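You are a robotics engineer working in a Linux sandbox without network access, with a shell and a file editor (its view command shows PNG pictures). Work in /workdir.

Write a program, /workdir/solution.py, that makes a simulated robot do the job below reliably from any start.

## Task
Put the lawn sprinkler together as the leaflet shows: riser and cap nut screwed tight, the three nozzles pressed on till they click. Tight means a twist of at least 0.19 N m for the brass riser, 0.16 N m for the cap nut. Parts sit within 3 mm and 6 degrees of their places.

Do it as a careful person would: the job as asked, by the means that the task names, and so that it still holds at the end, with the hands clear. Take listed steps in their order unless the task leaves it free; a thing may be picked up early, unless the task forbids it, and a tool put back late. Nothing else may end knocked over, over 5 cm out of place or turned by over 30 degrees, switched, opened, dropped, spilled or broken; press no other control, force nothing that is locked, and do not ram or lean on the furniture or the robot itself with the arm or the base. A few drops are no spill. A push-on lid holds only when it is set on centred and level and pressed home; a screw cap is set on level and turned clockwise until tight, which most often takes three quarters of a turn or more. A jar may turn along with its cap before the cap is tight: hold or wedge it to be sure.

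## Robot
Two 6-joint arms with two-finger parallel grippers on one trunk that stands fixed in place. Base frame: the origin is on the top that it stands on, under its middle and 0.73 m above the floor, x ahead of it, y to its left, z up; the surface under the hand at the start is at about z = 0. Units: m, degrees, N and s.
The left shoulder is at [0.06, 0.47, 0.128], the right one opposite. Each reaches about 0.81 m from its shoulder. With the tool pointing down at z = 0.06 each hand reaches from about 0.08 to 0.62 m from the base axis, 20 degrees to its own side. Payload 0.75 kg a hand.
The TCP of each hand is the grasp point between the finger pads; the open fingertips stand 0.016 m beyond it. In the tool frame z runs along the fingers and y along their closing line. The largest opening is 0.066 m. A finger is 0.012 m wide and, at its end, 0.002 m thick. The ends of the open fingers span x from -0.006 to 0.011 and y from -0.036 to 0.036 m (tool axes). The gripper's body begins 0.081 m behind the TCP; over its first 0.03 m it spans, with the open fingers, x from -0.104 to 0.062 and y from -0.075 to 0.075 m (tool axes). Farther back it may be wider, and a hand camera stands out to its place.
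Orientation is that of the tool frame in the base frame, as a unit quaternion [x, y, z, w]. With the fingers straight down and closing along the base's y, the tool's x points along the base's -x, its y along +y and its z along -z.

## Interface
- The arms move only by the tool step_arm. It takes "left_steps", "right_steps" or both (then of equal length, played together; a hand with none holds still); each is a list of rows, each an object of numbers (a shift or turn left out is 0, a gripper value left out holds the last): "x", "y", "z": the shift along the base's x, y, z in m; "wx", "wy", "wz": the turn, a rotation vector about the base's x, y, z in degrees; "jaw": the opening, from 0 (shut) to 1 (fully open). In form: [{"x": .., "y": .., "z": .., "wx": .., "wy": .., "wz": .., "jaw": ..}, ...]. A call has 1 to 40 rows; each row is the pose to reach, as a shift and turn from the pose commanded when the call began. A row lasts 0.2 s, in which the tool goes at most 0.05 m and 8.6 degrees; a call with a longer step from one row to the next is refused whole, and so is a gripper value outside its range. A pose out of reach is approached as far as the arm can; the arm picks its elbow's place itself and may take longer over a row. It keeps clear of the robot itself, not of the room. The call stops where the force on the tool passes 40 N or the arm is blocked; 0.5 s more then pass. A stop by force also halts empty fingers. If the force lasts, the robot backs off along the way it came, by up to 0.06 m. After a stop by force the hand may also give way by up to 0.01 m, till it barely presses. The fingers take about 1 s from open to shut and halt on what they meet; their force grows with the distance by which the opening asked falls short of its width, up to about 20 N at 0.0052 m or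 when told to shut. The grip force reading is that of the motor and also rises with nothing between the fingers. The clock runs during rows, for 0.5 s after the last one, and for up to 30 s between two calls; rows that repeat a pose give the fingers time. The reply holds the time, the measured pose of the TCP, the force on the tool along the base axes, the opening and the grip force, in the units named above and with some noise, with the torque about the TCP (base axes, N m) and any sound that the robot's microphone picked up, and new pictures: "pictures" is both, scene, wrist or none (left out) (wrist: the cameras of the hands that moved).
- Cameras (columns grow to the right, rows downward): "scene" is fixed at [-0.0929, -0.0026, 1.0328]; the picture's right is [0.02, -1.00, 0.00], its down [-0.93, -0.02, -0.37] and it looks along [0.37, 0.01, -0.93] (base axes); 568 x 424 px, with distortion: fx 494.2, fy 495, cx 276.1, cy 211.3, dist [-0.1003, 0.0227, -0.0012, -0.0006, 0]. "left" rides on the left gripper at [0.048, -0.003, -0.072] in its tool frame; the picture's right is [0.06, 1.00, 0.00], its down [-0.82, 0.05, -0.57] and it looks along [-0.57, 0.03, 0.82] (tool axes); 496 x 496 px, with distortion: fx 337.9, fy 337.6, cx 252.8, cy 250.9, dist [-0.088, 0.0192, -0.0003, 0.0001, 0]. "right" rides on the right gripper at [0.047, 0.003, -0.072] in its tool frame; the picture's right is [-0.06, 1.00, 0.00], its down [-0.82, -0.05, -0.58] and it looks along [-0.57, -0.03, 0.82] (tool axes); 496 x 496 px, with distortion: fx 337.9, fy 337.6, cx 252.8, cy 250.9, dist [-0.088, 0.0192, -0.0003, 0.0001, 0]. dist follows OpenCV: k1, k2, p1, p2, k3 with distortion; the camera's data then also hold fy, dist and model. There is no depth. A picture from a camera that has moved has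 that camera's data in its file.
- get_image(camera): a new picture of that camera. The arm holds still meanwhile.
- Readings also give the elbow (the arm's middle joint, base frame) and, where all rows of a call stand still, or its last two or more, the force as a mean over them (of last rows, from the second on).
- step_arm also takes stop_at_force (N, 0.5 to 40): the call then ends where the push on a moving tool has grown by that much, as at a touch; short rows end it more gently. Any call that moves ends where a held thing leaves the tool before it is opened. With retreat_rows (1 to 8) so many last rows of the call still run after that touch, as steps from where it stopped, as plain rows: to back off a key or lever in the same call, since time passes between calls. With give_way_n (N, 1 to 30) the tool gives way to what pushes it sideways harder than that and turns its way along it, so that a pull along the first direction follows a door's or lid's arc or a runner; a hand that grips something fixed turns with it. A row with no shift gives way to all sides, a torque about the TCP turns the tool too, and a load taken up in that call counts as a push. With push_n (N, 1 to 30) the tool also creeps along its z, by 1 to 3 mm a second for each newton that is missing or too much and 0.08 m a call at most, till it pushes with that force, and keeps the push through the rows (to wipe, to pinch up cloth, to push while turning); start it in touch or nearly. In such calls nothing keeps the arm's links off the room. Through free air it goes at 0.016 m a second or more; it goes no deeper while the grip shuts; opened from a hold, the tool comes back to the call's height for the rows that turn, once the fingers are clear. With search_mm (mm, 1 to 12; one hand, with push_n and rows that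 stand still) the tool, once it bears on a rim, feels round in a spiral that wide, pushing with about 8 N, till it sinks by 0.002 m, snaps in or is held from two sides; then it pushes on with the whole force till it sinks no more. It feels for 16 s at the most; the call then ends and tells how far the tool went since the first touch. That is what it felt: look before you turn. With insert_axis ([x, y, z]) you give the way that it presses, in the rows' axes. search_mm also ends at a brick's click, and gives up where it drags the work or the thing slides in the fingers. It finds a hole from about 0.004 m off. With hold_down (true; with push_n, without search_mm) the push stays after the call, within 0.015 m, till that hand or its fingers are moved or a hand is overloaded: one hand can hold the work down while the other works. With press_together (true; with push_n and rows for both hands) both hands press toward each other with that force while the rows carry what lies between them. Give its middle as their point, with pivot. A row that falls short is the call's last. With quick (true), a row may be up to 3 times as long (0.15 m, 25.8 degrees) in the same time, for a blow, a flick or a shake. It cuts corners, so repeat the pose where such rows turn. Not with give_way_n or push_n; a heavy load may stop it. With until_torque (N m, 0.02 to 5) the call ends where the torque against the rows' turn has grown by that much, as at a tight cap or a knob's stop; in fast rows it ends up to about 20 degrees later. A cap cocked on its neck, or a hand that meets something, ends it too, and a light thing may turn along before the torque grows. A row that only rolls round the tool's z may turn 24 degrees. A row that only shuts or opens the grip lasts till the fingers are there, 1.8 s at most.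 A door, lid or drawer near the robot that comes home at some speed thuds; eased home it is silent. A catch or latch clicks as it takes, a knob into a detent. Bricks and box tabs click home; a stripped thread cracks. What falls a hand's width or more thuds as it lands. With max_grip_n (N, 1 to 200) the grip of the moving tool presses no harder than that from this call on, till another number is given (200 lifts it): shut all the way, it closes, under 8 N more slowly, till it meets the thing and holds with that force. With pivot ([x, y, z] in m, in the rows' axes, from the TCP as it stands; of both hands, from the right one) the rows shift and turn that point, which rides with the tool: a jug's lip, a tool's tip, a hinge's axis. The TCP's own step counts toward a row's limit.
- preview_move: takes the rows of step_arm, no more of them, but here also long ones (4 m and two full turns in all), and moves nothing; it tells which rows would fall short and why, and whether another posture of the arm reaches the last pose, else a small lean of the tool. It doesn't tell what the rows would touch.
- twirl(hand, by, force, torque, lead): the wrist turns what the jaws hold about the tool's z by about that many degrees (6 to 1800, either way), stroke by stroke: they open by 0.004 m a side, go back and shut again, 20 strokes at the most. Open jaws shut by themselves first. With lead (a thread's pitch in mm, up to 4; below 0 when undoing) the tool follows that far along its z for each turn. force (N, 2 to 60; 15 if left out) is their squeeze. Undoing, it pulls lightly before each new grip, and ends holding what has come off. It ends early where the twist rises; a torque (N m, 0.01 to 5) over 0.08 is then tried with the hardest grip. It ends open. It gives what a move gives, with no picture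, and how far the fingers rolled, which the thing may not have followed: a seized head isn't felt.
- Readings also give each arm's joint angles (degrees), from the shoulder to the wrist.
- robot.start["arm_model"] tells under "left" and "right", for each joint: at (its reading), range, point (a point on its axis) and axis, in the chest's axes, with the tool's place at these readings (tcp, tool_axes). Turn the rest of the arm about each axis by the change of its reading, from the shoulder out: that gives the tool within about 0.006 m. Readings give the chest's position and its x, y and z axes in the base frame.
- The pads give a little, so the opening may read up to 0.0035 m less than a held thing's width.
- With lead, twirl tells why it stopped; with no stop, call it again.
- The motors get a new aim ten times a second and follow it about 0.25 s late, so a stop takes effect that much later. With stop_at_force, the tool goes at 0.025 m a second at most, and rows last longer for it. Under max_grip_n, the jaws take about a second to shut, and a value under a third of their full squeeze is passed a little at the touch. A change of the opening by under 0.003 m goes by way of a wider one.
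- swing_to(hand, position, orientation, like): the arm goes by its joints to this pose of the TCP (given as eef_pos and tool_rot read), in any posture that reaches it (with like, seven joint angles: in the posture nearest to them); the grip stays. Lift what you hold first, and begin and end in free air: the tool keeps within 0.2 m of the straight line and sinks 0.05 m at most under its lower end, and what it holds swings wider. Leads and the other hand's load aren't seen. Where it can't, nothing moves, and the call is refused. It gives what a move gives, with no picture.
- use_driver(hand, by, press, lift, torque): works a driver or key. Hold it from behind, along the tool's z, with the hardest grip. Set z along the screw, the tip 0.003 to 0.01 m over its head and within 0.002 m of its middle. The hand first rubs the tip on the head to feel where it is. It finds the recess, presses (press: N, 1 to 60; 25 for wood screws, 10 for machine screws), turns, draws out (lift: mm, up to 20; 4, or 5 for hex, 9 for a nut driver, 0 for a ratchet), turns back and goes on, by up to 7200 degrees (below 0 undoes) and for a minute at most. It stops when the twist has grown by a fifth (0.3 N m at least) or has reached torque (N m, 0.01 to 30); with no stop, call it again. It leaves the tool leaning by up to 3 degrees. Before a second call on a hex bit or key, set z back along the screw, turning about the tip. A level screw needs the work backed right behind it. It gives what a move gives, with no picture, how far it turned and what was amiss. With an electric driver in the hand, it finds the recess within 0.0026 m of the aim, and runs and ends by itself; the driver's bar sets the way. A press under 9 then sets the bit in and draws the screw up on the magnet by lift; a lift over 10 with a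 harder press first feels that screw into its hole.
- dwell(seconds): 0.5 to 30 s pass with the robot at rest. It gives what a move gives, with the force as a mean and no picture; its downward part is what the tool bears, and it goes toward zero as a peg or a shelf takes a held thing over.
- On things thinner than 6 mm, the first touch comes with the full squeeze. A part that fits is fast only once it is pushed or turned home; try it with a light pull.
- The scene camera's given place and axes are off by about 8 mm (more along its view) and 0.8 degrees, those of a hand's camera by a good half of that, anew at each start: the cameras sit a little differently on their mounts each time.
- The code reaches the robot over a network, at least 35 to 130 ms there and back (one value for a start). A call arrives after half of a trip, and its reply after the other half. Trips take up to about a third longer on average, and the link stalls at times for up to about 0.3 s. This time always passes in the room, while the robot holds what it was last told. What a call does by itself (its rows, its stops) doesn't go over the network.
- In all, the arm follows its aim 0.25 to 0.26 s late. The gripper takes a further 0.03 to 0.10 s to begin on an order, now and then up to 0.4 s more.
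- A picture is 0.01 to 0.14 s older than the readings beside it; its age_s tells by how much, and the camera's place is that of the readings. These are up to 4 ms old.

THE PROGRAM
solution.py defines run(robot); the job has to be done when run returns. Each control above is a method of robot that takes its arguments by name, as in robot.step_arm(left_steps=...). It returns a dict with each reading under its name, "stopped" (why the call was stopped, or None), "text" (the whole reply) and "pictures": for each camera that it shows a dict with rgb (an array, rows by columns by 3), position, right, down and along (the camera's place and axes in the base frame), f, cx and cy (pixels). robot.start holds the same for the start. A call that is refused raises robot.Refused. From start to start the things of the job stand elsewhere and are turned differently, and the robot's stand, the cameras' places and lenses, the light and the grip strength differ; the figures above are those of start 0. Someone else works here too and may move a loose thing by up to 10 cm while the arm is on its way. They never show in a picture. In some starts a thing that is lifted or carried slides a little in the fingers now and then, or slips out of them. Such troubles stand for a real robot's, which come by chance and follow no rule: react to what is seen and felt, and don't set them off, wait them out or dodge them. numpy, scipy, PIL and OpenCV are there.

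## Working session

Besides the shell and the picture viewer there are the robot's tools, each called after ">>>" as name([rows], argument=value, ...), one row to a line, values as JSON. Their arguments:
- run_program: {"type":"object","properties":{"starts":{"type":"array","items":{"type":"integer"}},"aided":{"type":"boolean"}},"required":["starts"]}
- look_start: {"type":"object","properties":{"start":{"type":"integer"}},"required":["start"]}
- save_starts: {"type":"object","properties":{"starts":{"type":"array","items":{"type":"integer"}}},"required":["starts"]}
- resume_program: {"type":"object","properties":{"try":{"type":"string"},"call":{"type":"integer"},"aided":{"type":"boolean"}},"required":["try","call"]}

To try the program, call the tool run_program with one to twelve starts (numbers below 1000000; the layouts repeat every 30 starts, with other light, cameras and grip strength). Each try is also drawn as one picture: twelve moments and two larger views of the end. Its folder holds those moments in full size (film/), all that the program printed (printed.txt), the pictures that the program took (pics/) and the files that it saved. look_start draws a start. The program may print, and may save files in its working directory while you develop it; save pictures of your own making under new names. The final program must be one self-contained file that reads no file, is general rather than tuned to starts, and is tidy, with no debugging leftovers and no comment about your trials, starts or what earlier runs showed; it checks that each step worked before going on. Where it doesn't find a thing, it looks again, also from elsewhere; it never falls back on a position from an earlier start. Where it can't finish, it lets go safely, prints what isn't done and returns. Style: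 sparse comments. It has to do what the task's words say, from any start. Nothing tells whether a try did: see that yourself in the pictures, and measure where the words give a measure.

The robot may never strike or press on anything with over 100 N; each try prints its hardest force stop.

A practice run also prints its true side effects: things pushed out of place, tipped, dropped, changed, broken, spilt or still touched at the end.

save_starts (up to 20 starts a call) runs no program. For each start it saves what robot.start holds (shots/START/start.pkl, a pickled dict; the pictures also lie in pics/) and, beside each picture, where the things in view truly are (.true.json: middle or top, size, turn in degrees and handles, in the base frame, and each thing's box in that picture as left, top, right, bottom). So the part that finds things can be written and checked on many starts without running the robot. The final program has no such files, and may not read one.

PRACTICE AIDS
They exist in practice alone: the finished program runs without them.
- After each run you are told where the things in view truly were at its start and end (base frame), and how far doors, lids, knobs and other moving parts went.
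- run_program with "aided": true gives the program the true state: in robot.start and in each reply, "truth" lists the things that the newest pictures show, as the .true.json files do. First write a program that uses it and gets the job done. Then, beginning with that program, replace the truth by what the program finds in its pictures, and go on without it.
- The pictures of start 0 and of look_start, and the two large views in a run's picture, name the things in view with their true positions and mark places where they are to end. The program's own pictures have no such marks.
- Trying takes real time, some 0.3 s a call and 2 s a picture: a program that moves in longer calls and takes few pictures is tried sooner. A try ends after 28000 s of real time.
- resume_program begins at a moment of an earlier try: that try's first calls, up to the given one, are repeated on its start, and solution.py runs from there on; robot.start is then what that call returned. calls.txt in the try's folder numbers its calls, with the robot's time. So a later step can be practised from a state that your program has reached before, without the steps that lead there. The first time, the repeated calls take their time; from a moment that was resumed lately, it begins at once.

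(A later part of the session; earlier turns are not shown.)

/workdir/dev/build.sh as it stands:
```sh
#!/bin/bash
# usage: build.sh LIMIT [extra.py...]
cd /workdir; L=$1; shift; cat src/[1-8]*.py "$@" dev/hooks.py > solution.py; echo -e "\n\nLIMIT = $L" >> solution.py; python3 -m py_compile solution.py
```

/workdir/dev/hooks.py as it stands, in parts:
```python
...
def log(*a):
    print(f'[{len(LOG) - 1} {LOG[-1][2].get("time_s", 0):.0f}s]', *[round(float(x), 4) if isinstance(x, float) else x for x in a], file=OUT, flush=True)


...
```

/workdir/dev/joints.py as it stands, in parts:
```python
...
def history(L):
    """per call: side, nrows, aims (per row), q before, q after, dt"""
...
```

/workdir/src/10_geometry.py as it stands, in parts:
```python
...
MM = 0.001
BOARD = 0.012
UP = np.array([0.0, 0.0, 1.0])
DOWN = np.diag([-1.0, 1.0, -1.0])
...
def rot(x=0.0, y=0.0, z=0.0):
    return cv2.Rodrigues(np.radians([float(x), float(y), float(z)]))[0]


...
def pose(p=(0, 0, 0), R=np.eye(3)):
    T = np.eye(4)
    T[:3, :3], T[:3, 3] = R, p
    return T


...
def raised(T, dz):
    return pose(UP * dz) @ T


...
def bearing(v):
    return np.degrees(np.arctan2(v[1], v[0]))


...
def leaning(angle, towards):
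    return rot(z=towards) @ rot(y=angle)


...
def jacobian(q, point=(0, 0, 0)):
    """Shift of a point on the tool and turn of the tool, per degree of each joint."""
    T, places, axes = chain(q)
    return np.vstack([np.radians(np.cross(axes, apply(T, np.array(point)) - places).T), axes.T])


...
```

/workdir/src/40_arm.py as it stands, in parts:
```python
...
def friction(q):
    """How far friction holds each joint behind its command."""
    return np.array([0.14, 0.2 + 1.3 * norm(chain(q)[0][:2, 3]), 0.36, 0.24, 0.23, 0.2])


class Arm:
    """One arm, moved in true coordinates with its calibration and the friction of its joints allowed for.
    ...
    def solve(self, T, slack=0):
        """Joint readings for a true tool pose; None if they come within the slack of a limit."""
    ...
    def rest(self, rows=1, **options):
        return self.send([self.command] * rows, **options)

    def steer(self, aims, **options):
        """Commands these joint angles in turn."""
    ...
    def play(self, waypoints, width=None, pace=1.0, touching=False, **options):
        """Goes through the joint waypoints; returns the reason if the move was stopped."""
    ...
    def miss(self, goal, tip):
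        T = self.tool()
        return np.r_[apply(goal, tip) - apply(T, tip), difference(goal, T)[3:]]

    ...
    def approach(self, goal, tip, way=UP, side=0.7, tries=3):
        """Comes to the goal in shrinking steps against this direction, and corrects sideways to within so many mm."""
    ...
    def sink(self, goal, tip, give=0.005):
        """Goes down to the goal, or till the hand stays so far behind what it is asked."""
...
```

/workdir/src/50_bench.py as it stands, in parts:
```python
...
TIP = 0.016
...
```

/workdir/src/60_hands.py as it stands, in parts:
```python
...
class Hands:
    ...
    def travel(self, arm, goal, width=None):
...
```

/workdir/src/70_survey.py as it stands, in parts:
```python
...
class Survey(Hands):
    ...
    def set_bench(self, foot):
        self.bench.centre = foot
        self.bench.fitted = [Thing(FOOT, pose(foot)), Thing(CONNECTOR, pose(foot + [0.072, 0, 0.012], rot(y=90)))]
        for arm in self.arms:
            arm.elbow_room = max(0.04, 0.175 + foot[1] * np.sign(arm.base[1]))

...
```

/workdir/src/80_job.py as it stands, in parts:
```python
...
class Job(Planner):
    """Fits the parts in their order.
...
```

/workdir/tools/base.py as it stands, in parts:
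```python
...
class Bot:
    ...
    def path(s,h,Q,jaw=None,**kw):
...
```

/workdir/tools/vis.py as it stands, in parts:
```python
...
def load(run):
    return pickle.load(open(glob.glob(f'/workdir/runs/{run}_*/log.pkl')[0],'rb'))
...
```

```bash
cd /workdir && python3 - <<'EOF'
import sys; sys.path.insert(0, '/workdir/dev')
from joints import *
L = pickle.load(open('runs/024_start0/log.pkl', 'rb'))
for c in history(L):
    if 3 <= c['i'] <= 28 or 64 <= c['i'] <= 112:
        r = L[c['i']][2]
        print(c['i'], 'dq', c['q1'] - c['q0'], 'lag', c['aims'][-1] - c['q1'], r['right_joint angles'], r['right_eef_pos'], r['right_ft_force'])
EOF
```

```text
3 dq [ 0.17  0.15  6.09  0.00 -6.20  0.13] lag [ 0.02 -1.56  0.42 -0.15 -0.57  0.04] [50.0, 14.1, 0.0, 73.6, -0.1, 94.2, 50.0] [0.333, -0.1455, 0.2171] [9.2, 10.5, 3.5]
4 dq [ 0.01 -0.02  0.28 -0.03 -0.19  0.01] lag [ 0.00 -1.54  0.14 -0.12 -0.38  0.03] [50.0, 14.1, 0.0, 73.9, -0.1, 94.0, 50.0] [0.3328, -0.1457, 0.2158] [9.3, 11.0, 4.2]
5 dq [ 0.01 -0.04  0.25  0.00 -0.20  0.00] lag [-0.01 -1.50 -0.04 -0.12 -0.24  0.03] [50.0, 14.0, 0.0, 74.1, -0.1, 93.8, 50.0] [0.3326, -0.1458, 0.2148] [9.5, 11.0, 4.2]
6 dq [ 0.00 -0.01  0.02  0.00  0.01  0.00] lag [-0.01 -1.49  0.00 -0.12 -0.31  0.03] [50.0, 14.0, 0.0, 74.1, -0.1, 93.8, 50.0] [0.3325, -0.1459, 0.2148] [9.2, 10.9, 3.7]
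7 dq [ 0.01 -0.01  0.00 -0.00 -0.12  0.00] lag [-0.02 -1.49  0.06 -0.12 -0.25  0.02] [50.0, 14.0, 0.0, 74.1, -0.1, 93.7, 50.0] [0.3327, -0.1456, 0.2148] [9.5, 9.8, 4.6]
8 dq [-0.01 -0.02  0.32  0.03 -0.24 -0.00] lag [-0.00 -1.48 -0.19 -0.15 -0.07  0.03] [50.0, 14.0, 0.0, 74.5, -0.1, 93.5, 50.0] [0.3326, -0.1457, 0.2133] [8.4, 10.6, 3.8]
9 dq [-0.01 -0.01  0.01 -0.00  0.01 -0.00] lag [ 0.00 -1.47 -0.14 -0.15 -0.13  0.03] [50.0, 14.0, 0.0, 74.5, -0.1, 93.5, 50.0] [0.3326, -0.1458, 0.2133] [9.0, 10.0, 3.8]
10 dq [ 0.04  0.00  0.25 -0.02 -0.16  0.02] lag [-0.03 -1.48 -0.33 -0.13 -0.03  0.02] [50.0, 14.0, 0.0, 74.7, -0.1, 93.3, 50.0] [0.3322, -0.1459, 0.212] [9.8, 11.3, 4.9]
11 dq [ 0.00 -0.04  0.03  0.00 -0.00  0.00] lag [-0.03 -1.44 -0.30 -0.13 -0.09  0.02] [50.0, 13.9, 0.0, 74.7, -0.1, 93.3, 50.0] [0.3321, -0.146, 0.2121] [7.2, 10.2, 2.4]
12 dq [-0.01 -0.03  0.14  0.03 -0.22 -0.01] lag [-0.02 -1.41 -0.38 -0.16  0.07  0.02] [50.0, 13.9, 0.0, 74.9, -0.1, 93.1, 50.0] [0.3323, -0.1458, 0.2116] [8.2, 11.1, 4.8]
13 dq [ 0.00 -0.01  0.02  0.00  0.01  0.00] lag [-0.02 -1.41 -0.33 -0.16  0.00  0.02] [50.0, 13.9, 0.0, 74.9, -0.1, 93.1, 50.0] [0.3322, -0.1459, 0.2116] [7.7, 10.7, 4.5]
14 dq [ 0.00  0.00  0.00  0.00  0.00  0.00] lag [-0.02 -1.41 -0.27 -0.16 -0.05  0.02] [50.0, 13.9, 0.0, 74.9, -0.1, 93.1, 50.0] [0.3322, -0.1459, 0.2116] [8.5, 9.7, 3.8]
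15 dq [-0.01 -0.01  0.01 -0.00  0.01 -0.00] lag [-0.01 -1.41 -0.22 -0.16 -0.12  0.02] [50.0, 13.9, 0.0, 74.9, -0.1, 93.1, 50.0] [0.3322, -0.146, 0.2116] [7.4, 9.5, 2.3]
16 dq [ 0.01 -0.06  0.08 -0.03 -0.12  0.01] lag [-0.03 -1.35 -0.24 -0.12 -0.06  0.02] [50.0, 13.8, 0.0, 75.0, -0.1, 93.0, 50.0] [0.3323, -0.1459, 0.2116] [8.2, 9.4, 3.7]
17 dq [ 0.00 -0.01  0.02  0.00  0.01  0.00] lag [-0.03 -1.34 -0.19 -0.12 -0.12  0.02] [50.0, 13.8, 0.0, 75.0, -0.1, 93.0, 50.0] [0.3322, -0.146, 0.2116] [7.7, 8.6, 5.0]
18 dq [ 0.00  0.00  0.00  0.00  0.00  0.00] lag [-0.03 -1.34 -0.13 -0.12 -0.18  0.02] [50.0, 13.8, 0.0, 75.0, -0.1, 93.0, 50.0] [0.3322, -0.146, 0.2116] [7.6, 9.0, 3.7]
19 dq [-0.04 -0.03  0.18  0.02 -0.28 -0.02] lag [ 0.01 -1.32 -0.25 -0.14  0.04  0.04] [50.0, 13.8, 0.0, 75.2, -0.1, 92.7, 50.0] [0.3326, -0.1459, 0.2109] [7.4, 9.2, 4.5]
20 dq [-0.00  0.01  0.01  0.00 -0.00  0.00] lag [ 0.01 -1.33 -0.19 -0.14 -0.02  0.04] [50.0, 13.8, 0.0, 75.2, -0.1, 92.7, 50.0] [0.3326, -0.1459, 0.2108] [8.8, 8.2, 4.4]
21 dq [ 0.00 -0.01  0.02  0.00  0.01  0.00] lag [ 0.01 -1.32 -0.15 -0.14 -0.09  0.04] [50.0, 13.8, 0.0, 75.2, -0.1, 92.7, 50.0] [0.3325, -0.146, 0.2108] [6.9, 8.4, 3.6]
22 dq [-0.01 -0.01  0.01 -0.00  0.01 -0.00] lag [ 0.01 -1.32 -0.09 -0.14 -0.15  0.04] [50.0, 13.8, 0.0, 75.2, -0.1, 92.7, 50.0] [0.3325, -0.1461, 0.2108] [6.1, 8.3, 3.9]
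23 dq [-0.00 -0.07  0.27 -0.01 -0.35  0.00] lag [ 0.01 -1.25 -0.30 -0.13  0.14  0.04] [50.0, 13.7, 0.0, 75.5, -0.1, 92.4, 50.0] [0.3327, -0.1459, 0.2099] [7.9, 9.5, 4.2]
24 dq [ 0.03  0.01  0.11  0.01 -0.11  0.01] lag [-0.01 -1.27 -0.35 -0.15  0.19  0.03] [50.0, 13.7, 0.0, 75.6, -0.1, 92.3, 50.0] [0.3325, -0.1457, 0.2092] [7.4, 9.6, 3.8]
25 dq [ 0.01 -0.01  0.07 -0.03 -0.00  0.00] lag [-0.02 -1.26 -0.36 -0.12  0.14  0.02] [50.0, 13.7, 0.0, 75.7, -0.1, 92.3, 50.0] [0.3324, -0.1459, 0.2089] [6.9, 8.1, 2.4]
26 dq [ 0.00 -0.01  0.02  0.00  0.01  0.00] lag [-0.02 -1.25 -0.31 -0.12  0.07  0.02] [50.0, 13.7, 0.0, 75.7, -0.1, 92.3, 50.0] [0.3323, -0.146, 0.2089] [5.3, 6.2, 1.0]
27 dq [-0.01 -0.01  0.00 -0.00  0.01 -0.00] lag [-0.02 -1.24 -0.26 -0.11 -0.00  0.03] [50.0, 13.7, 0.0, 75.7, -0.1, 92.3, 50.0] [0.3323, -0.1461, 0.209] [5.2, 6.7, 1.3]
28 dq [ 0.00  0.00  0.00  0.00  0.00  0.00] lag [-0.02 -1.25 -0.20 -0.11 -0.06  0.03] [50.0, 13.7, 0.0, 75.7, -0.1, 92.3, 50.0] [0.3323, -0.1461, 0.209] [4.4, 6.5, 1.1]
64 dq [ 0.01  0.00  0.11  0.11 -0.01 -0.27] lag [-0.05 -0.75 -0.09 -0.14 -0.29 -0.13] [50.0, 13.4, 0.0, 82.2, -0.1, 85.7, 50.2] [0.3309, -0.1472, 0.1772] [0.6, 0.9, 1.9]
65 dq [-0.03 -0.02  0.07  0.08 -0.18 -0.01] lag [-0.02 -0.73 -0.16 -0.22 -0.10  0.04] [50.0, 13.4, 0.0, 82.3, 0.0, 85.5, 50.2] [0.3311, -0.1469, 0.177] [3.4, 5.0, 4.1]
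66 dq [-0.01  0.00  0.01 -0.00  0.00 -0.00] lag [-0.02 -0.73 -0.18 -0.22 -0.10  0.19] [50.0, 13.4, 0.0, 82.3, 0.0, 85.5, 50.2] [0.3311, -0.147, 0.1769] [3.8, 4.8, 3.9]
67 dq [ 0.00  0.02  0.03 -0.24  0.00  0.44] lag [-0.02 -0.75 -0.20  0.02 -0.10 -0.10] [50.0, 13.4, 0.0, 82.3, -0.2, 85.5, 50.6] [0.3316, -0.1476, 0.1766] [1.0, 1.5, 1.1]
68 dq [ 0.04  0.00 -0.00  0.00 -0.00  0.07] lag [-0.06 -0.75 -0.20  0.02 -0.10 -0.02] [50.0, 13.4, 0.0, 82.3, -0.2, 85.5, 50.7] [0.3314, -0.1474, 0.1766] [1.1, 1.1, 1.0]
69 dq [ 0.01 -0.01  0.01  0.00  0.00  0.00] lag [-0.07 -0.75 -0.21  0.02 -0.11  0.13] [50.0, 13.4, 0.0, 82.3, -0.2, 85.5, 50.7] [0.3313, -0.1474, 0.1766] [0.6, 1.1, 1.7]
70 dq [-0.00  0.01  0.01  0.00 -0.01  0.00] lag [-0.07 -0.76 -0.21  0.02 -0.10  0.28] [50.0, 13.4, 0.0, 82.3, -0.2, 85.5, 50.7] [0.3313, -0.1474, 0.1765] [1.2, 2.1, 1.2]
71 dq [-0.10  0.00  0.00  0.16  0.02 -0.00] lag [ 0.04 -0.76 -0.22 -0.14 -0.12  0.43] [49.9, 13.4, 0.0, 82.3, -0.1, 85.5, 50.7] [0.3314, -0.1476, 0.1765] [2.4, 2.9, 1.8]
72 dq [-0.01 -0.01  0.04  0.01 -0.03  0.04] lag [ 0.05 -0.74 -0.26 -0.16 -0.09  0.53] [49.9, 13.4, 0.0, 82.4, -0.1, 85.5, 50.7] [0.3314, -0.1476, 0.1764] [2.8, 3.3, 1.4]
73 dq [-0.01 -0.01  0.01 -0.00  0.01 -0.00] lag [ 0.06 -0.74 -0.27 -0.15 -0.10  0.69] [49.9, 13.4, 0.0, 82.4, -0.1, 85.5, 50.7] [0.3314, -0.1477, 0.1764] [2.1, 2.2, 2.7]
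74 dq [ 0.04 -0.00  0.00 -0.22 -0.02  0.46] lag [ 0.02 -0.73 -0.27  0.07 -0.08  0.38] [49.9, 13.4, 0.0, 82.4, -0.3, 85.5, 51.2] [0.3318, -0.148, 0.1764] [-2.0, -1.1, -0.9]
75 dq [-0.01  0.01 -0.00  0.22  0.02  0.20] lag [ 0.03 -0.74 -0.27 -0.15 -0.09  0.33] [49.9, 13.4, 0.0, 82.4, -0.1, 85.5, 51.4] [0.3313, -0.1476, 0.1764] [1.6, 3.3, 1.2]
76 dq [-0.00  0.01  0.01  0.00 -0.01  0.00] lag [ 0.03 -0.75 -0.27 -0.15 -0.09  0.48] [49.9, 13.4, 0.0, 82.4, -0.1, 85.5, 51.4] [0.3313, -0.1476, 0.1763] [0.2, -0.8, 0.2]
77 dq [ 0.00  0.00  0.00  0.00  0.00  0.00] lag [ 0.03 -0.75 -0.27 -0.15 -0.09  0.63] [49.9, 13.4, 0.0, 82.4, -0.1, 85.5, 51.4] [0.3313, -0.1476, 0.1763] [-1.1, -0.3, -0.9]
78 dq [-0.01 -0.02  0.01 -0.18 -0.04  0.54] lag [ 0.04 -0.73 -0.29  0.03 -0.05  0.25] [49.9, 13.4, 0.0, 82.4, -0.3, 85.5, 51.9] [0.3318, -0.148, 0.1763] [3.6, 4.2, 3.2]
79 dq [ 0.05  0.02 -0.00 -0.01  0.04  0.08] lag [-0.01 -0.75 -0.28  0.04 -0.09  0.32] [50.0, 13.4, 0.0, 82.4, -0.3, 85.5, 52.0] [0.3316, -0.1479, 0.1762] [2.2, 3.5, 2.8]
80 dq [ 0.03  0.01  0.01  0.12 -0.00  0.28] lag [-0.04 -0.76 -0.29 -0.07 -0.09  0.19] [50.0, 13.4, 0.0, 82.4, -0.1, 85.5, 52.3] [0.3311, -0.1475, 0.1761] [1.7, 3.0, 2.8]
81 dq [ 0.00  0.00  0.00  0.00  0.00  0.00] lag [-0.04 -0.76 -0.29 -0.07 -0.09  0.34] [50.0, 13.4, 0.0, 82.4, -0.1, 85.5, 52.3] [0.3311, -0.1475, 0.1761] [0.8, 2.9, 1.9]
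82 dq [-0.01 -0.03 -0.02 -0.01  0.02 -0.01] lag [-0.02 -0.73 -0.27 -0.07 -0.10  0.50] [50.0, 13.4, 0.0, 82.4, -0.1, 85.5, 52.3] [0.3312, -0.1476, 0.1764] [1.8, 1.8, 0.9]
83 dq [-0.02 -0.03  0.06 -0.11 -0.08  0.42] lag [-0.00 -0.70 -0.33  0.05 -0.02  0.23] [50.0, 13.4, 0.0, 82.5, -0.3, 85.4, 52.7] [0.3317, -0.1479, 0.1764] [2.0, 1.1, 1.3]
84 dq [ 0.01  0.01 -0.02  0.18  0.05  0.27] lag [-0.01 -0.71 -0.31 -0.13 -0.07  0.11] [50.0, 13.4, 0.0, 82.5, -0.1, 85.5, 53.0] [0.3311, -0.1475, 0.1764] [2.3, 2.5, 1.2]
85 dq [ 0.00  0.00  0.00  0.00  0.00  0.00] lag [-0.01 -0.71 -0.31 -0.13 -0.07  0.26] [50.0, 13.4, 0.0, 82.5, -0.1, 85.5, 53.0] [0.3311, -0.1475, 0.1764] [-0.3, -0.7, 0.9]
86 dq [ 0.00  0.00  0.00  0.00  0.00  0.00] lag [-0.01 -0.71 -0.31 -0.13 -0.07  0.41] [50.0, 13.4, 0.0, 82.5, -0.1, 85.5, 53.0] [0.3311, -0.1475, 0.1764] [-0.1, -0.6, 0.3]
87 dq [-0.00 -0.01  0.03  0.00 -0.05  0.00] lag [-0.01 -0.70 -0.34 -0.13 -0.02  0.56] [50.0, 13.4, 0.0, 82.5, -0.1, 85.4, 53.0] [0.3311, -0.1475, 0.1763] [2.9, 3.3, 1.9]
88 dq [ 0.00  0.00  0.00  0.00  0.00  0.00] lag [-0.01 -0.70 -0.34 -0.13 -0.02  0.71] [50.0, 13.4, 0.0, 82.5, -0.1, 85.4, 53.0] [0.3311, -0.1475, 0.1763] [3.2, 3.2, 1.7]
89 dq [ 0.00 -0.00  0.02  0.00  0.00  0.00] lag [ 0.02 -0.70 -0.37 -0.13 -0.02  0.75] [50.0, 13.4, 0.0, 82.5, -0.1, 85.4, 53.0] [0.331, -0.1476, 0.1762] [2.1, 2.3, 1.5]
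90 dq [-0.00 -0.02  0.02  0.00 -0.02 -0.00] lag [ 0.07 -0.68 -0.39 -0.13 -0.00  0.79] [50.0, 13.3, 0.0, 82.5, -0.1, 85.4, 53.0] [0.331, -0.1476, 0.1762] [-1.7, -0.1, 0.0]
91 dq [ 0.00  0.02 -0.02 -0.00  0.02  0.00] lag [ 0.11 -0.70 -0.37 -0.13 -0.02  0.83] [50.0, 13.4, 0.0, 82.5, -0.1, 85.4, 53.0] [0.331, -0.1476, 0.1762] [-1.0, 0.2, 0.1]
92 dq [-0.01 -0.03  0.00 -0.02  0.02  0.37] lag [ 0.15 -0.67 -0.37 -0.12 -0.04  0.51] [50.0, 13.3, 0.0, 82.5, -0.1, 85.5, 53.3] [0.331, -0.1477, 0.1763] [-5.1, -6.4, -4.2]
93 dq [ 0.13  0.03  0.03 -0.18  0.05  0.34] lag [ 0.06 -0.70 -0.40  0.07 -0.10  0.20] [50.1, 13.3, 0.0, 82.5, -0.3, 85.5, 53.7] [0.3306, -0.1477, 0.176] [-4.9, -4.8, -4.3]
94 dq [ 0.03  0.02 -0.02 -0.01  0.02  0.01] lag [ 0.07 -0.72 -0.37  0.08 -0.11  0.23] [50.2, 13.4, 0.0, 82.5, -0.3, 85.5, 53.7] [0.3305, -0.1476, 0.176] [-2.4, -3.5, -1.2]
95 dq [ 0.14  0.03 -0.10  0.01  0.02  0.18] lag [-0.03 -0.75 -0.28  0.08 -0.13  0.10] [50.3, 13.4, 0.0, 82.4, -0.3, 85.5, 53.9] [0.3299, -0.1466, 0.1763] [-0.8, 0.5, 0.1]
96 dq [ 0.00  0.00  0.00  0.00  0.00  0.00] lag [ 0.01 -0.75 -0.28  0.08 -0.13  0.14] [50.3, 13.4, 0.0, 82.4, -0.3, 85.5, 53.9] [0.3299, -0.1466, 0.1763] [-0.1, -1.2, -0.7]
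97 dq [ 0.00  0.00  0.00  0.00  0.00  0.00] lag [ 0.05 -0.75 -0.28  0.08 -0.13  0.18] [50.3, 13.4, 0.0, 82.4, -0.3, 85.5, 53.9] [0.3299, -0.1466, 0.1763] [0.0, -0.5, 0.3]
98 dq [ 0.18 -0.02  0.03 -0.01  0.02  0.08] lag [-0.09 -0.73 -0.31  0.09 -0.14  0.13] [50.5, 13.4, 0.0, 82.4, -0.3, 85.5, 54.0] [0.3288, -0.146, 0.1763] [-0.6, -1.1, -0.7]
99 dq [ 0.01  0.00 -0.00  0.04 -0.00  0.10] lag [-0.06 -0.73 -0.30  0.05 -0.14  0.07] [50.5, 13.4, 0.0, 82.4, -0.3, 85.5, 54.0] [0.3286, -0.1458, 0.1763] [-2.1, -4.0, -0.8]
100 dq [-0.01  0.01 -0.01 -0.00 -0.00 -0.00] lag [-0.01 -0.74 -0.29  0.05 -0.14  0.12] [50.5, 13.4, 0.0, 82.4, -0.3, 85.5, 54.0] [0.3287, -0.1458, 0.1763] [-2.8, -3.9, -1.5]
101 dq [ 0.01  0.01 -0.01  0.00 -0.01  0.00] lag [ 0.03 -0.74 -0.29  0.05 -0.13  0.15] [50.5, 13.4, 0.0, 82.4, -0.3, 85.5, 54.0] [0.3287, -0.1457, 0.1763] [-2.5, -3.5, -1.1]
102 dq [ 0.01 -0.01 -0.01 -0.01  0.01 -0.04] lag [ 0.06 -0.73 -0.28  0.06 -0.14  0.24] [50.5, 13.4, 0.0, 82.4, -0.3, 85.5, 54.0] [0.3287, -0.1457, 0.1764] [-2.6, -4.3, -1.3]
103 dq [ 0.16  0.01 -0.03  0.02 -0.05  0.18] lag [-0.06 -0.75 -0.25  0.05 -0.09  0.10] [50.7, 13.4, 0.0, 82.4, -0.3, 85.5, 54.2] [0.328, -0.1447, 0.1764] [0.2, 0.8, 1.3]
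104 dq [-0.01  0.01  0.00  0.12 -0.01 -0.01] lag [-0.00 -0.76 -0.26 -0.07 -0.08  0.15] [50.7, 13.4, 0.0, 82.4, -0.2, 85.5, 54.2] [0.3278, -0.1445, 0.1763] [1.1, 1.5, 2.2]
105 dq [-0.01  0.01 -0.01  0.02 -0.01 -0.01] lag [ 0.05 -0.76 -0.25 -0.09 -0.07  0.20] [50.6, 13.4, 0.0, 82.4, -0.2, 85.5, 54.2] [0.3278, -0.1444, 0.1763] [-2.5, -4.2, -2.1]
106 dq [ 0.00  0.00  0.00  0.00  0.00  0.00] lag [ 0.09 -0.76 -0.25 -0.09 -0.07  0.24] [50.6, 13.4, 0.0, 82.4, -0.2, 85.5, 54.2] [0.3278, -0.1444, 0.1763] [-3.0, -3.1, -1.1]
107 dq [ 0.00 -0.01 -0.01 -0.00  0.01 -0.00] lag [ 0.13 -0.75 -0.24 -0.09 -0.08  0.28] [50.6, 13.4, 0.0, 82.4, -0.2, 85.5, 54.2] [0.3278, -0.1444, 0.1764] [-6.6, -7.7, -3.5]
108 dq [-0.00  0.01 -0.02 -0.00 -0.01 -0.00] lag [ 0.17 -0.77 -0.23 -0.09 -0.07  0.32] [50.6, 13.4, 0.0, 82.4, -0.2, 85.5, 54.2] [0.3279, -0.1443, 0.1764] [-0.7, -0.5, -0.8]
109 dq [-0.02  0.02 -0.04  0.05  0.03 -0.01] lag [ 0.23 -0.79 -0.19 -0.14 -0.10  0.37] [50.6, 13.4, 0.0, 82.3, -0.1, 85.5, 54.2] [0.3279, -0.1443, 0.1764] [0.2, 0.7, 1.5]
110 dq [ 0.00 -0.02  0.04 -0.00 -0.03  0.00] lag [ 0.27 -0.76 -0.23 -0.14 -0.07  0.41] [50.6, 13.4, 0.0, 82.4, -0.1, 85.5, 54.2] [0.3279, -0.1443, 0.1764] [0.4, 0.6, 0.6]
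111 dq [-0.00  0.01  0.01  0.00 -0.01  0.00] lag [ 0.31 -0.77 -0.24 -0.14 -0.06  0.45] [50.6, 13.4, 0.0, 82.4, -0.1, 85.5, 54.2] [0.3279, -0.1443, 0.1763] [2.8, 2.7, 3.2]
112 dq [-0.00  0.01  0.01  0.00 -0.01  0.00] lag [ 0.35 -0.78 -0.24 -0.14 -0.06  0.49] [50.6, 13.4, 0.0, 82.4, -0.1, 85.5, 54.2] [0.3279, -0.1443, 0.1762] [0.0, -0.5, 1.3]
```

```bash
cd /workdir && cat > dev/exp14.py <<'EOF'
def nudge2(self, goal, tip, gain, learn):
    weight = 1 / np.array([0.25 * MM, 0.25 * MM, 0.7 * MM, 0.45, 0.45, 1.5])
    J, error = jacobian(self.q + self.zeros, tip) * weight[:, None], self.miss(goal, tip) * weight
    error[[0, 1, 3, 4, 5]] *= gain
    change, free = np.linalg.solve(J, error), np.ones(6, bool)
    for backward in ([0, 0.5, 0, 0.6, 0, 0.8], [0.04, 0.4, 0.3, 0.5, 0.1, 0.8]):
        free &= abs(change) > np.where(change * self.lag < 0, backward, [0, 0, 0, 0.35, 0, 0.3])
        change = np.zeros(6)
        if free.any():
            change[free] = np.linalg.lstsq(J[:, free], error, rcond=None)[0]
    before = self.sag
    self.play([self.q + change])
    self.sag = before + learn * (self.sag - before)


def nudge3(self, goal, tip, gain, kick):
    """Increments on the aim; the shoulder only goes on in its direction."""
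    weight = 1 / np.array([0.25 * MM, 0.25 * MM, 0.7 * MM, 0.45, 0.45, 1.5])
    J, error = jacobian(self.q + self.zeros, tip) * weight[:, None], self.miss(goal, tip) * weight
    error[[0, 1, 3, 4, 5]] *= gain
    change, free = np.linalg.solve(J, error), np.ones(6, bool)
    for backward in ([0, 0.5, 0, 0.6, 0, 0.8], [0.04, 0.4, 0.3, 0.5, 0.1, 0.8]):
        free &= abs(change) > np.where(change * self.way < 0, backward, [0, 0, 0, 0.35, 0, 0.3])
        change = np.zeros(6)
        if free.any():
            change[free] = np.linalg.lstsq(J[:, free], error, rcond=None)[0]
    way = np.where(change, np.sign(change), self.way)
    self.steer([self.aim + change + (way - self.way) * friction(self.q) * kick]); self.way = way


def run(robot):
    job = Job(robot); job.set_bench(np.array([.365, .03, BOARD])); job.bench.fitted = []
    rng = np.random.default_rng(int(robot.start['left_eef_pos'][0] * 1e4)); results = []
    tip = UP * TIP
    for arm in job.arms:
        for n in range(8):
            while True:
                p = np.array([.365, rng.choice([-.07, .03, .03, .13]), rng.uniform(.13, .16)]) + np.r_[rng.uniform(-.04, .04, 2), 0]
                goal = pose(p, leaning(-rng.choice([0, 0, 10, 20]), bearing(p - arm.base)) @ rot(z=rng.uniform(-40, 40)) @ DOWN)
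                q = arm.solve(raised(goal, .04), 3)
                if q is not None and q[2] > 38: break
            job.travel(arm, raised(goal, .04))
            for policy in rng.permutation(7):
                start = pose(np.r_[rng.uniform(-.004, .004, 2), .039]) @ goal
                arm.play([arm.solve(pose(np.r_[rng.uniform(-.015, .015, 2), rng.uniform(-.012, .005)]) @ start, -9), arm.solve(start, -9)]); arm.rest()
                arm.approach(raised(goal, .025), tip, side=2.5, tries=1); arm.rest()
                trace = []; u = rot(z=-arm.q[0])
                Arm.trace = lambda self, *a: trace.append(u @ -self.miss(goal, tip)[:3] * 1e3)
                arm.trace()
                if policy == 0:
                    arm.approach(raised(goal, .005), tip, side=.6, tries=3); arm.sink(raised(goal, -.005), tip)
                else:
                    d, gain, learn = [(0, 0, 0), (4, 1, 1), (4, .6, 1), (4, 1, .3), (2.5, .7, .5), (4, .6, 1), (3, .6, .5)][policy]
                    arm.way = np.sign(arm.lag)
                    for k in range(20):
                        left = -arm.miss(goal, tip)[2]
                        if left < -.002: break
                        (nudge2 if policy < 5 else nudge3)(arm, raised(goal, left - d * MM), tip, gain, learn); arm.trace()
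                results.append((policy, np.array(trace), arm.q)); Arm.trace = lambda *a: None
            pickle.dump(results, open('results.pkl', 'wb'))
EOF
dev/build.sh 900 dev/exp14.py
```

```text
(no output)
```

>>> run_program(starts=[0,7,9], aided=true)

```text
start 0: the program ran to its end; ended at 1381 s after 1677 calls; force stops 0; side effects: none; picture: runs/025_start0/film.png
truly, at the start (base frame, m): grit screen middle [0.236, -0.08, 0.026], turned 121.0 degrees; bearing bush middle [0.352, -0.125, 0.018], turned 152.0 degrees; three-arm rotor middle [0.32, 0.347, 0.024], turned 44.0 degrees; brass riser middle [0.203, -0.244, 0.046], turned -98.0 degrees; cap nut middle [0.457, -0.284, 0.023], turned 177.0 degrees; arm nozzle middle [0.365, -0.244, 0.024], turned 70.0 degrees; arm nozzle middle [0.409, -0.347, 0.012], turned -146.0 degrees; arm nozzle middle [0.249, -0.147, 0.024], turned -169.0 degrees; sprinkler foot middle [0.384, 0.03, 0.034], turned -90.0 degrees; grey work board middle [0.365, 0.03, 0.006], turned -90.0 degrees; leaflet middle [0.621, 0.044, 0.133], turned -91.0 degrees; washing basket middle [0.325, -0.53, 0.043], turned -90.0 degrees; blue t-shirt middle [0.333, -0.553, 0.048], its own corners (two of the hem, then the upper outer ends) [[0.427, -0.544, 0.008], [0.323, -0.572, 0.006], [0.414, -0.424, 0.016], [0.402, -0.612, 0.005]], the middle of its top edge [0.223, -0.52, 0.009], 12% lying open
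truly, at the end (base frame, m): grit screen middle [0.236, -0.08, 0.026], turned 121.0 degrees; bearing bush middle [0.352, -0.125, 0.018], turned 152.0 degrees; three-arm rotor middle [0.32, 0.347, 0.024], turned 44.0 degrees; brass riser middle [0.203, -0.244, 0.046], turned -98.0 degrees; arm nozzle middle [0.365, -0.244, 0.024], turned 70.0 degrees; arm nozzle middle [0.249, -0.147, 0.024], turned -169.0 degrees; sprinkler foot middle [0.384, 0.03, 0.034], turned -90.0 degrees; grey work board middle [0.365, 0.03, 0.006], turned -90.0 degrees; leaflet middle [0.621, 0.044, 0.133], turned -91.0 degrees
calls 1678 real 679 cpu 6

start 7: the program ran to its end; ended at 1413 s after 1706 calls; force stops 0; side effects: none; picture: runs/025_start7/film.png
truly, at the start (base frame, m): grit screen middle [0.209, -0.272, 0.014], turned 144.0 degrees; bearing bush middle [0.246, -0.08, 0.018], turned -175.0 degrees; three-arm rotor middle [0.342, 0.236, 0.024], turned 4.0 degrees; brass riser middle [0.35, -0.336, 0.052], turned -170.0 degrees; cap nut middle [0.283, -0.185, 0.023], turned 23.0 degrees; arm nozzle middle [0.42, -0.292, 0.024], turned -79.0 degrees; arm nozzle middle [0.24, -0.121, 0.024], turned -57.0 degrees; arm nozzle middle [0.353, -0.443, 0.012], turned -39.0 degrees; sprinkler foot middle [0.384, -0.07, 0.034], turned -90.0 degrees; grey work board middle [0.365, -0.07, 0.006], turned -90.0 degrees; leaflet middle [0.629, -0.053, 0.133], turned -90.0 degrees; washing basket middle [0.325, -0.63, 0.043], turned -90.0 degrees; blue t-shirt middle [0.333, -0.653, 0.048], its own corners (two of the hem, then the upper outer ends) [[0.427, -0.644, 0.008], [0.323, -0.672, 0.006], [0.414, -0.524, 0.016], [0.402, -0.712, 0.005]], the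 middle of its top edge [0.223, -0.62, 0.009], 12% lying open; grease tin middle [0.67, -0.49, 0.031], turned -90.0 degrees
truly, at the end (base frame, m): grit screen middle [0.209, -0.272, 0.014], turned 144.0 degrees; bearing bush middle [0.246, -0.08, 0.018], turned -175.0 degrees; three-arm rotor middle [0.342, 0.236, 0.024], turned 4.0 degrees; brass riser middle [0.35, -0.336, 0.052], turned -170.0 degrees; cap nut middle [0.283, -0.185, 0.023], turned 23.0 degrees; arm nozzle middle [0.42, -0.292, 0.024], turned -79.0 degrees; arm nozzle middle [0.24, -0.121, 0.024], turned -57.0 degrees; arm nozzle middle [0.353, -0.443, 0.012], turned -39.0 degrees; sprinkler foot middle [0.384, -0.07, 0.034], turned -90.0 degrees; grey work board middle [0.365, -0.07, 0.006], turned -90.0 degrees; leaflet middle [0.629, -0.053, 0.133], turned -90.0 degrees
calls 1707 real 689 cpu 6

start 9: the program ran to its end; ended at 1401 s after 1711 calls; force stops 0; side effects: none; picture: runs/025_start9/film.png
truly, at the start (base frame, m): grit screen middle [0.198, 0.043, 0.014], turned 102.0 degrees; bearing bush middle [0.555, -0.195, 0.006], turned 41.0 degrees; three-arm rotor middle [0.287, 0.39, 0.024], turned -151.0 degrees; brass riser middle [0.376, -0.032, 0.052], turned 10.0 degrees; cap nut middle [0.502, -0.133, 0.023], turned 151.0 degrees; arm nozzle middle [0.429, -0.022, 0.024], turned 170.0 degrees; arm nozzle middle [0.207, -0.019, 0.012], turned -7.0 degrees; arm nozzle middle [0.326, -0.101, 0.024], turned -66.0 degrees; sprinkler foot middle [0.384, 0.13, 0.034], turned -90.0 degrees; grey work board middle [0.365, 0.13, 0.006], turned -90.0 degrees; leaflet middle [0.63, 0.135, 0.133], turned -89.0 degrees
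truly, at the end (base frame, m): grit screen middle [0.198, 0.043, 0.014], turned 102.0 degrees; bearing bush middle [0.555, -0.195, 0.006], turned 41.0 degrees; three-arm rotor middle [0.287, 0.39, 0.024], turned -151.0 degrees; brass riser middle [0.376, -0.032, 0.052], turned 10.0 degrees; cap nut middle [0.502, -0.133, 0.023], turned 151.0 degrees; arm nozzle middle [0.429, -0.022, 0.024], turned 170.0 degrees; arm nozzle middle [0.207, -0.019, 0.012], turned -7.0 degrees; arm nozzle middle [0.326, -0.101, 0.024], turned -66.0 degrees; sprinkler foot middle [0.384, 0.13, 0.034], turned -90.0 degrees; grey work board middle [0.365, 0.13, 0.006], turned -90.0 degrees; leaflet middle [0.63, 0.135, 0.133], turned -89.0 degrees
calls 1712 real 690 cpu 6
```

```bash
cd /workdir && cat > /tmp/e.py <<'EOF'
import pickle, glob, sys, numpy as np
np.set_printoptions(precision=1, suppress=True, linewidth=250, floatmode='fixed')
R = sum((pickle.load(open(f, 'rb')) for f in glob.glob(f'runs/{sys.argv[1]}_start*/results.pkl')), [])
for p in sorted({r[0] for r in R}):
    E, G, N = [], [], []
    for pol, t, q in R:
        if pol != p: continue
        k = np.argmax(t[:, 2] < 0)
        if k == 0: continue
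        f = t[k - 1, 2] / (t[k - 1, 2] - t[k, 2]); E.append(t[k - 1, :2] * (1 - f) + t[k, :2] * f); N.append(k)
        g = np.argmax(t[:, 2] < 5.5); G.append(np.hypot(*t[g, :2]))
    E, G = np.array(E), np.array(G); e = np.hypot(*E.T)
    print(p, len(E), 'steps %.1f' % np.mean(N), 'mean', E.mean(0).round(2).tolist(), 'rms', np.sqrt((E ** 2).mean(0)).round(2).tolist(), 'pct', np.percentile(e, [50, 75, 90, 100]), '>1.2: %.2f' % (e > 1.2).mean(), 'gated: pass %.2f  >1.2: %.2f' % ((G < .9).mean(), (e[G < .9] > 1.2).mean()))
if len(sys.argv) > 2:
    for pol, t, q in [r for r in R if r[0] == int(sys.argv[2])][:14]: print(q[1:3], 'z', t[:, 2], 'r', t[:, 0], 't', t[:, 1])
EOF
python3 /tmp/e.py 025 2
```

```text
0 48 steps 7.5 mean [0.31, 0.02] rms [0.8, 0.43] pct [0.6 1.0 1.5 2.4] >1.2: 0.19 gated: pass 0.73  >1.2: 0.14
1 48 steps 6.7 mean [-0.02, -0.1] rms [0.39, 0.51] pct [0.5 0.7 0.9 1.5] >1.2: 0.06 gated: pass 0.69  >1.2: 0.03
2 48 steps 6.7 mean [-0.07, -0.02] rms [0.48, 0.52] pct [0.5 0.8 1.1 1.6] >1.2: 0.10 gated: pass 0.71  >1.2: 0.03
3 48 steps 6.9 mean [-0.02, 0.03] rms [0.37, 0.43] pct [0.4 0.6 0.9 1.6] >1.2: 0.02 gated: pass 0.85  >1.2: 0.00
4 48 steps 10.3 mean [-0.1, -0.11] rms [0.42, 0.35] pct [0.4 0.6 0.8 1.3] >1.2: 0.04 gated: pass 0.83  >1.2: 0.03
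5 48 steps 7.0 mean [-0.01, -0.07] rms [0.43, 0.42] pct [0.5 0.7 0.9 1.0] >1.2: 0.00 gated: pass 0.75  >1.2: 0.00
6 48 steps 9.2 mean [-0.13, 0.04] rms [0.43, 0.42] pct [0.5 0.6 0.9 1.3] >1.2: 0.04 gated: pass 0.88  >1.2: 0.02
[  1.3 109.5] z [25.2 22.2 18.0 10.8  6.4  2.4 -1.8 -5.7] r [-1.0 -0.2 -0.3 -0.1 -1.1  0.7 -0.1 -1.0] t [-0.0  0.9  0.8  0.5 -0.8 -0.8  0.2  0.3]
[ 8.2 97.2] z [25.2 23.0 19.4 14.7  9.2  2.1 -1.9 -5.8] r [-0.1  0.2 -0.3 -0.2 -0.7 -0.6 -0.9 -0.1] t [-0.1 -0.7 -0.9  0.7  0.4  0.4  0.2  0.1]
[32.5 59.6] z [25.5 21.5 18.2 14.9  8.8  7.3  4.6  2.2 -2.4] r [-0.0 -0.5 -0.4 -0.0 -0.3 -0.0 -0.1  0.4  0.1] t [-1.8 -1.9 -0.6 -0.7  0.9  1.0  0.4  0.4 -0.2]
[13.1 91.6] z [24.3 20.4 16.1 12.3  7.0  4.0  1.2 -2.5] r [-0.2 -0.2  0.2 -0.5  0.1 -0.7  0.1  0.4] t [-0.5 -0.7 -0.7 -0.3 -0.3  0.1  0.3  0.3]
[29.6 61.9] z [25.6 20.3 18.1 14.1  8.9  8.5  3.6  0.8 -3.4] r [ 0.0 -0.1  0.2  0.1 -0.8 -0.2 -0.3  0.2 -0.1] t [-0.4 -0.2 -0.3 -0.2 -0.5 -0.5 -0.3 -0.4 -0.4]
[35.3 54.2] z [23.1 18.2 12.6  8.3  6.2  3.4  0.7 -3.2] r [ 0.8  0.0 -0.5  0.1  0.7 -0.0  0.4  0.7] t [-0.4 -0.5 -0.7 -0.6 -0.6 -0.5  0.9  0.8]
[27.7 66.5] z [25.7 21.1 17.7 13.1  8.3  5.0  0.4 -3.3] r [-0.2 -0.2  0.2  0.4 -0.4  0.4 -0.1 -0.2] t [-0.2 -0.2 -0.2 -0.2 -0.1 -0.2  1.0  1.1]
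[19.8 81.9] z [23.4 18.6 15.3 11.7  6.6  3.4 -1.9 -5.5] r [-0.2 -0.8 -0.5 -0.3  0.3  1.0 -1.1 -0.4] t [ 0.5  0.7  0.6  0.6  0.7 -0.3 -0.4 -0.8]
[35.2 56.5] z [23.7 21.4 16.1 13.2  8.3  6.7  0.1 -3.7] r [-0.0  0.8 -0.5  0.4 -0.1  0.6 -0.6 -0.5] t [ 0.0 -0.1 -0.3 -0.4 -0.5 -0.5 -0.5 -0.5]
[27.2 69.1] z [23.9 19.3 15.4 11.3  7.1  4.0  1.8 -6.2] r [ 0.2  0.0  0.1 -0.3 -0.5 -0.3  0.1 -0.6] t [ 0.7  0.0 -0.1 -0.5 -0.5 -0.5 -0.6 -0.3]
[37.5 54.4] z [24.8 21.0 18.1 14.9 11.5  5.6  3.8  0.9 -2.3] r [-0.5 -0.7 -0.5  0.0  0.3 -0.6 -0.2  0.1  0.4] t [-0.4 -0.2 -0.4 -0.3 -0.3 -0.3 -0.3 -0.4 -0.0]
[37.3 51.1] z [23.9 22.8 19.4 15.9 13.2  9.0  4.5  1.3 -2.6] r [ 0.0  1.3  0.1 -0.2  0.3  0.2 -0.2  0.1  0.3] t [-2.2 -0.4 -0.3 -0.0 -0.1  0.1  0.2  0.1  0.3]
[20.2 78.6] z [22.8 20.3 16.0 11.1  7.6  2.6 -0.8 -5.3] r [-0.4  0.3 -0.3  0.3  0.7 -0.5 -0.1  0.3] t [-0.1 -0.3  0.1 -0.2 -0.1 -0.5 -0.4 -0.5]
[29.7 66.1] z [23.4 19.3 18.1 13.1 10.1  4.0  2.1 -2.5] r [ 0.5  0.6  0.4 -0.7  0.2 -0.8  0.1  0.9] t [0.3 0.3 0.1 0.0 0.4 0.3 0.2 0.3]
```

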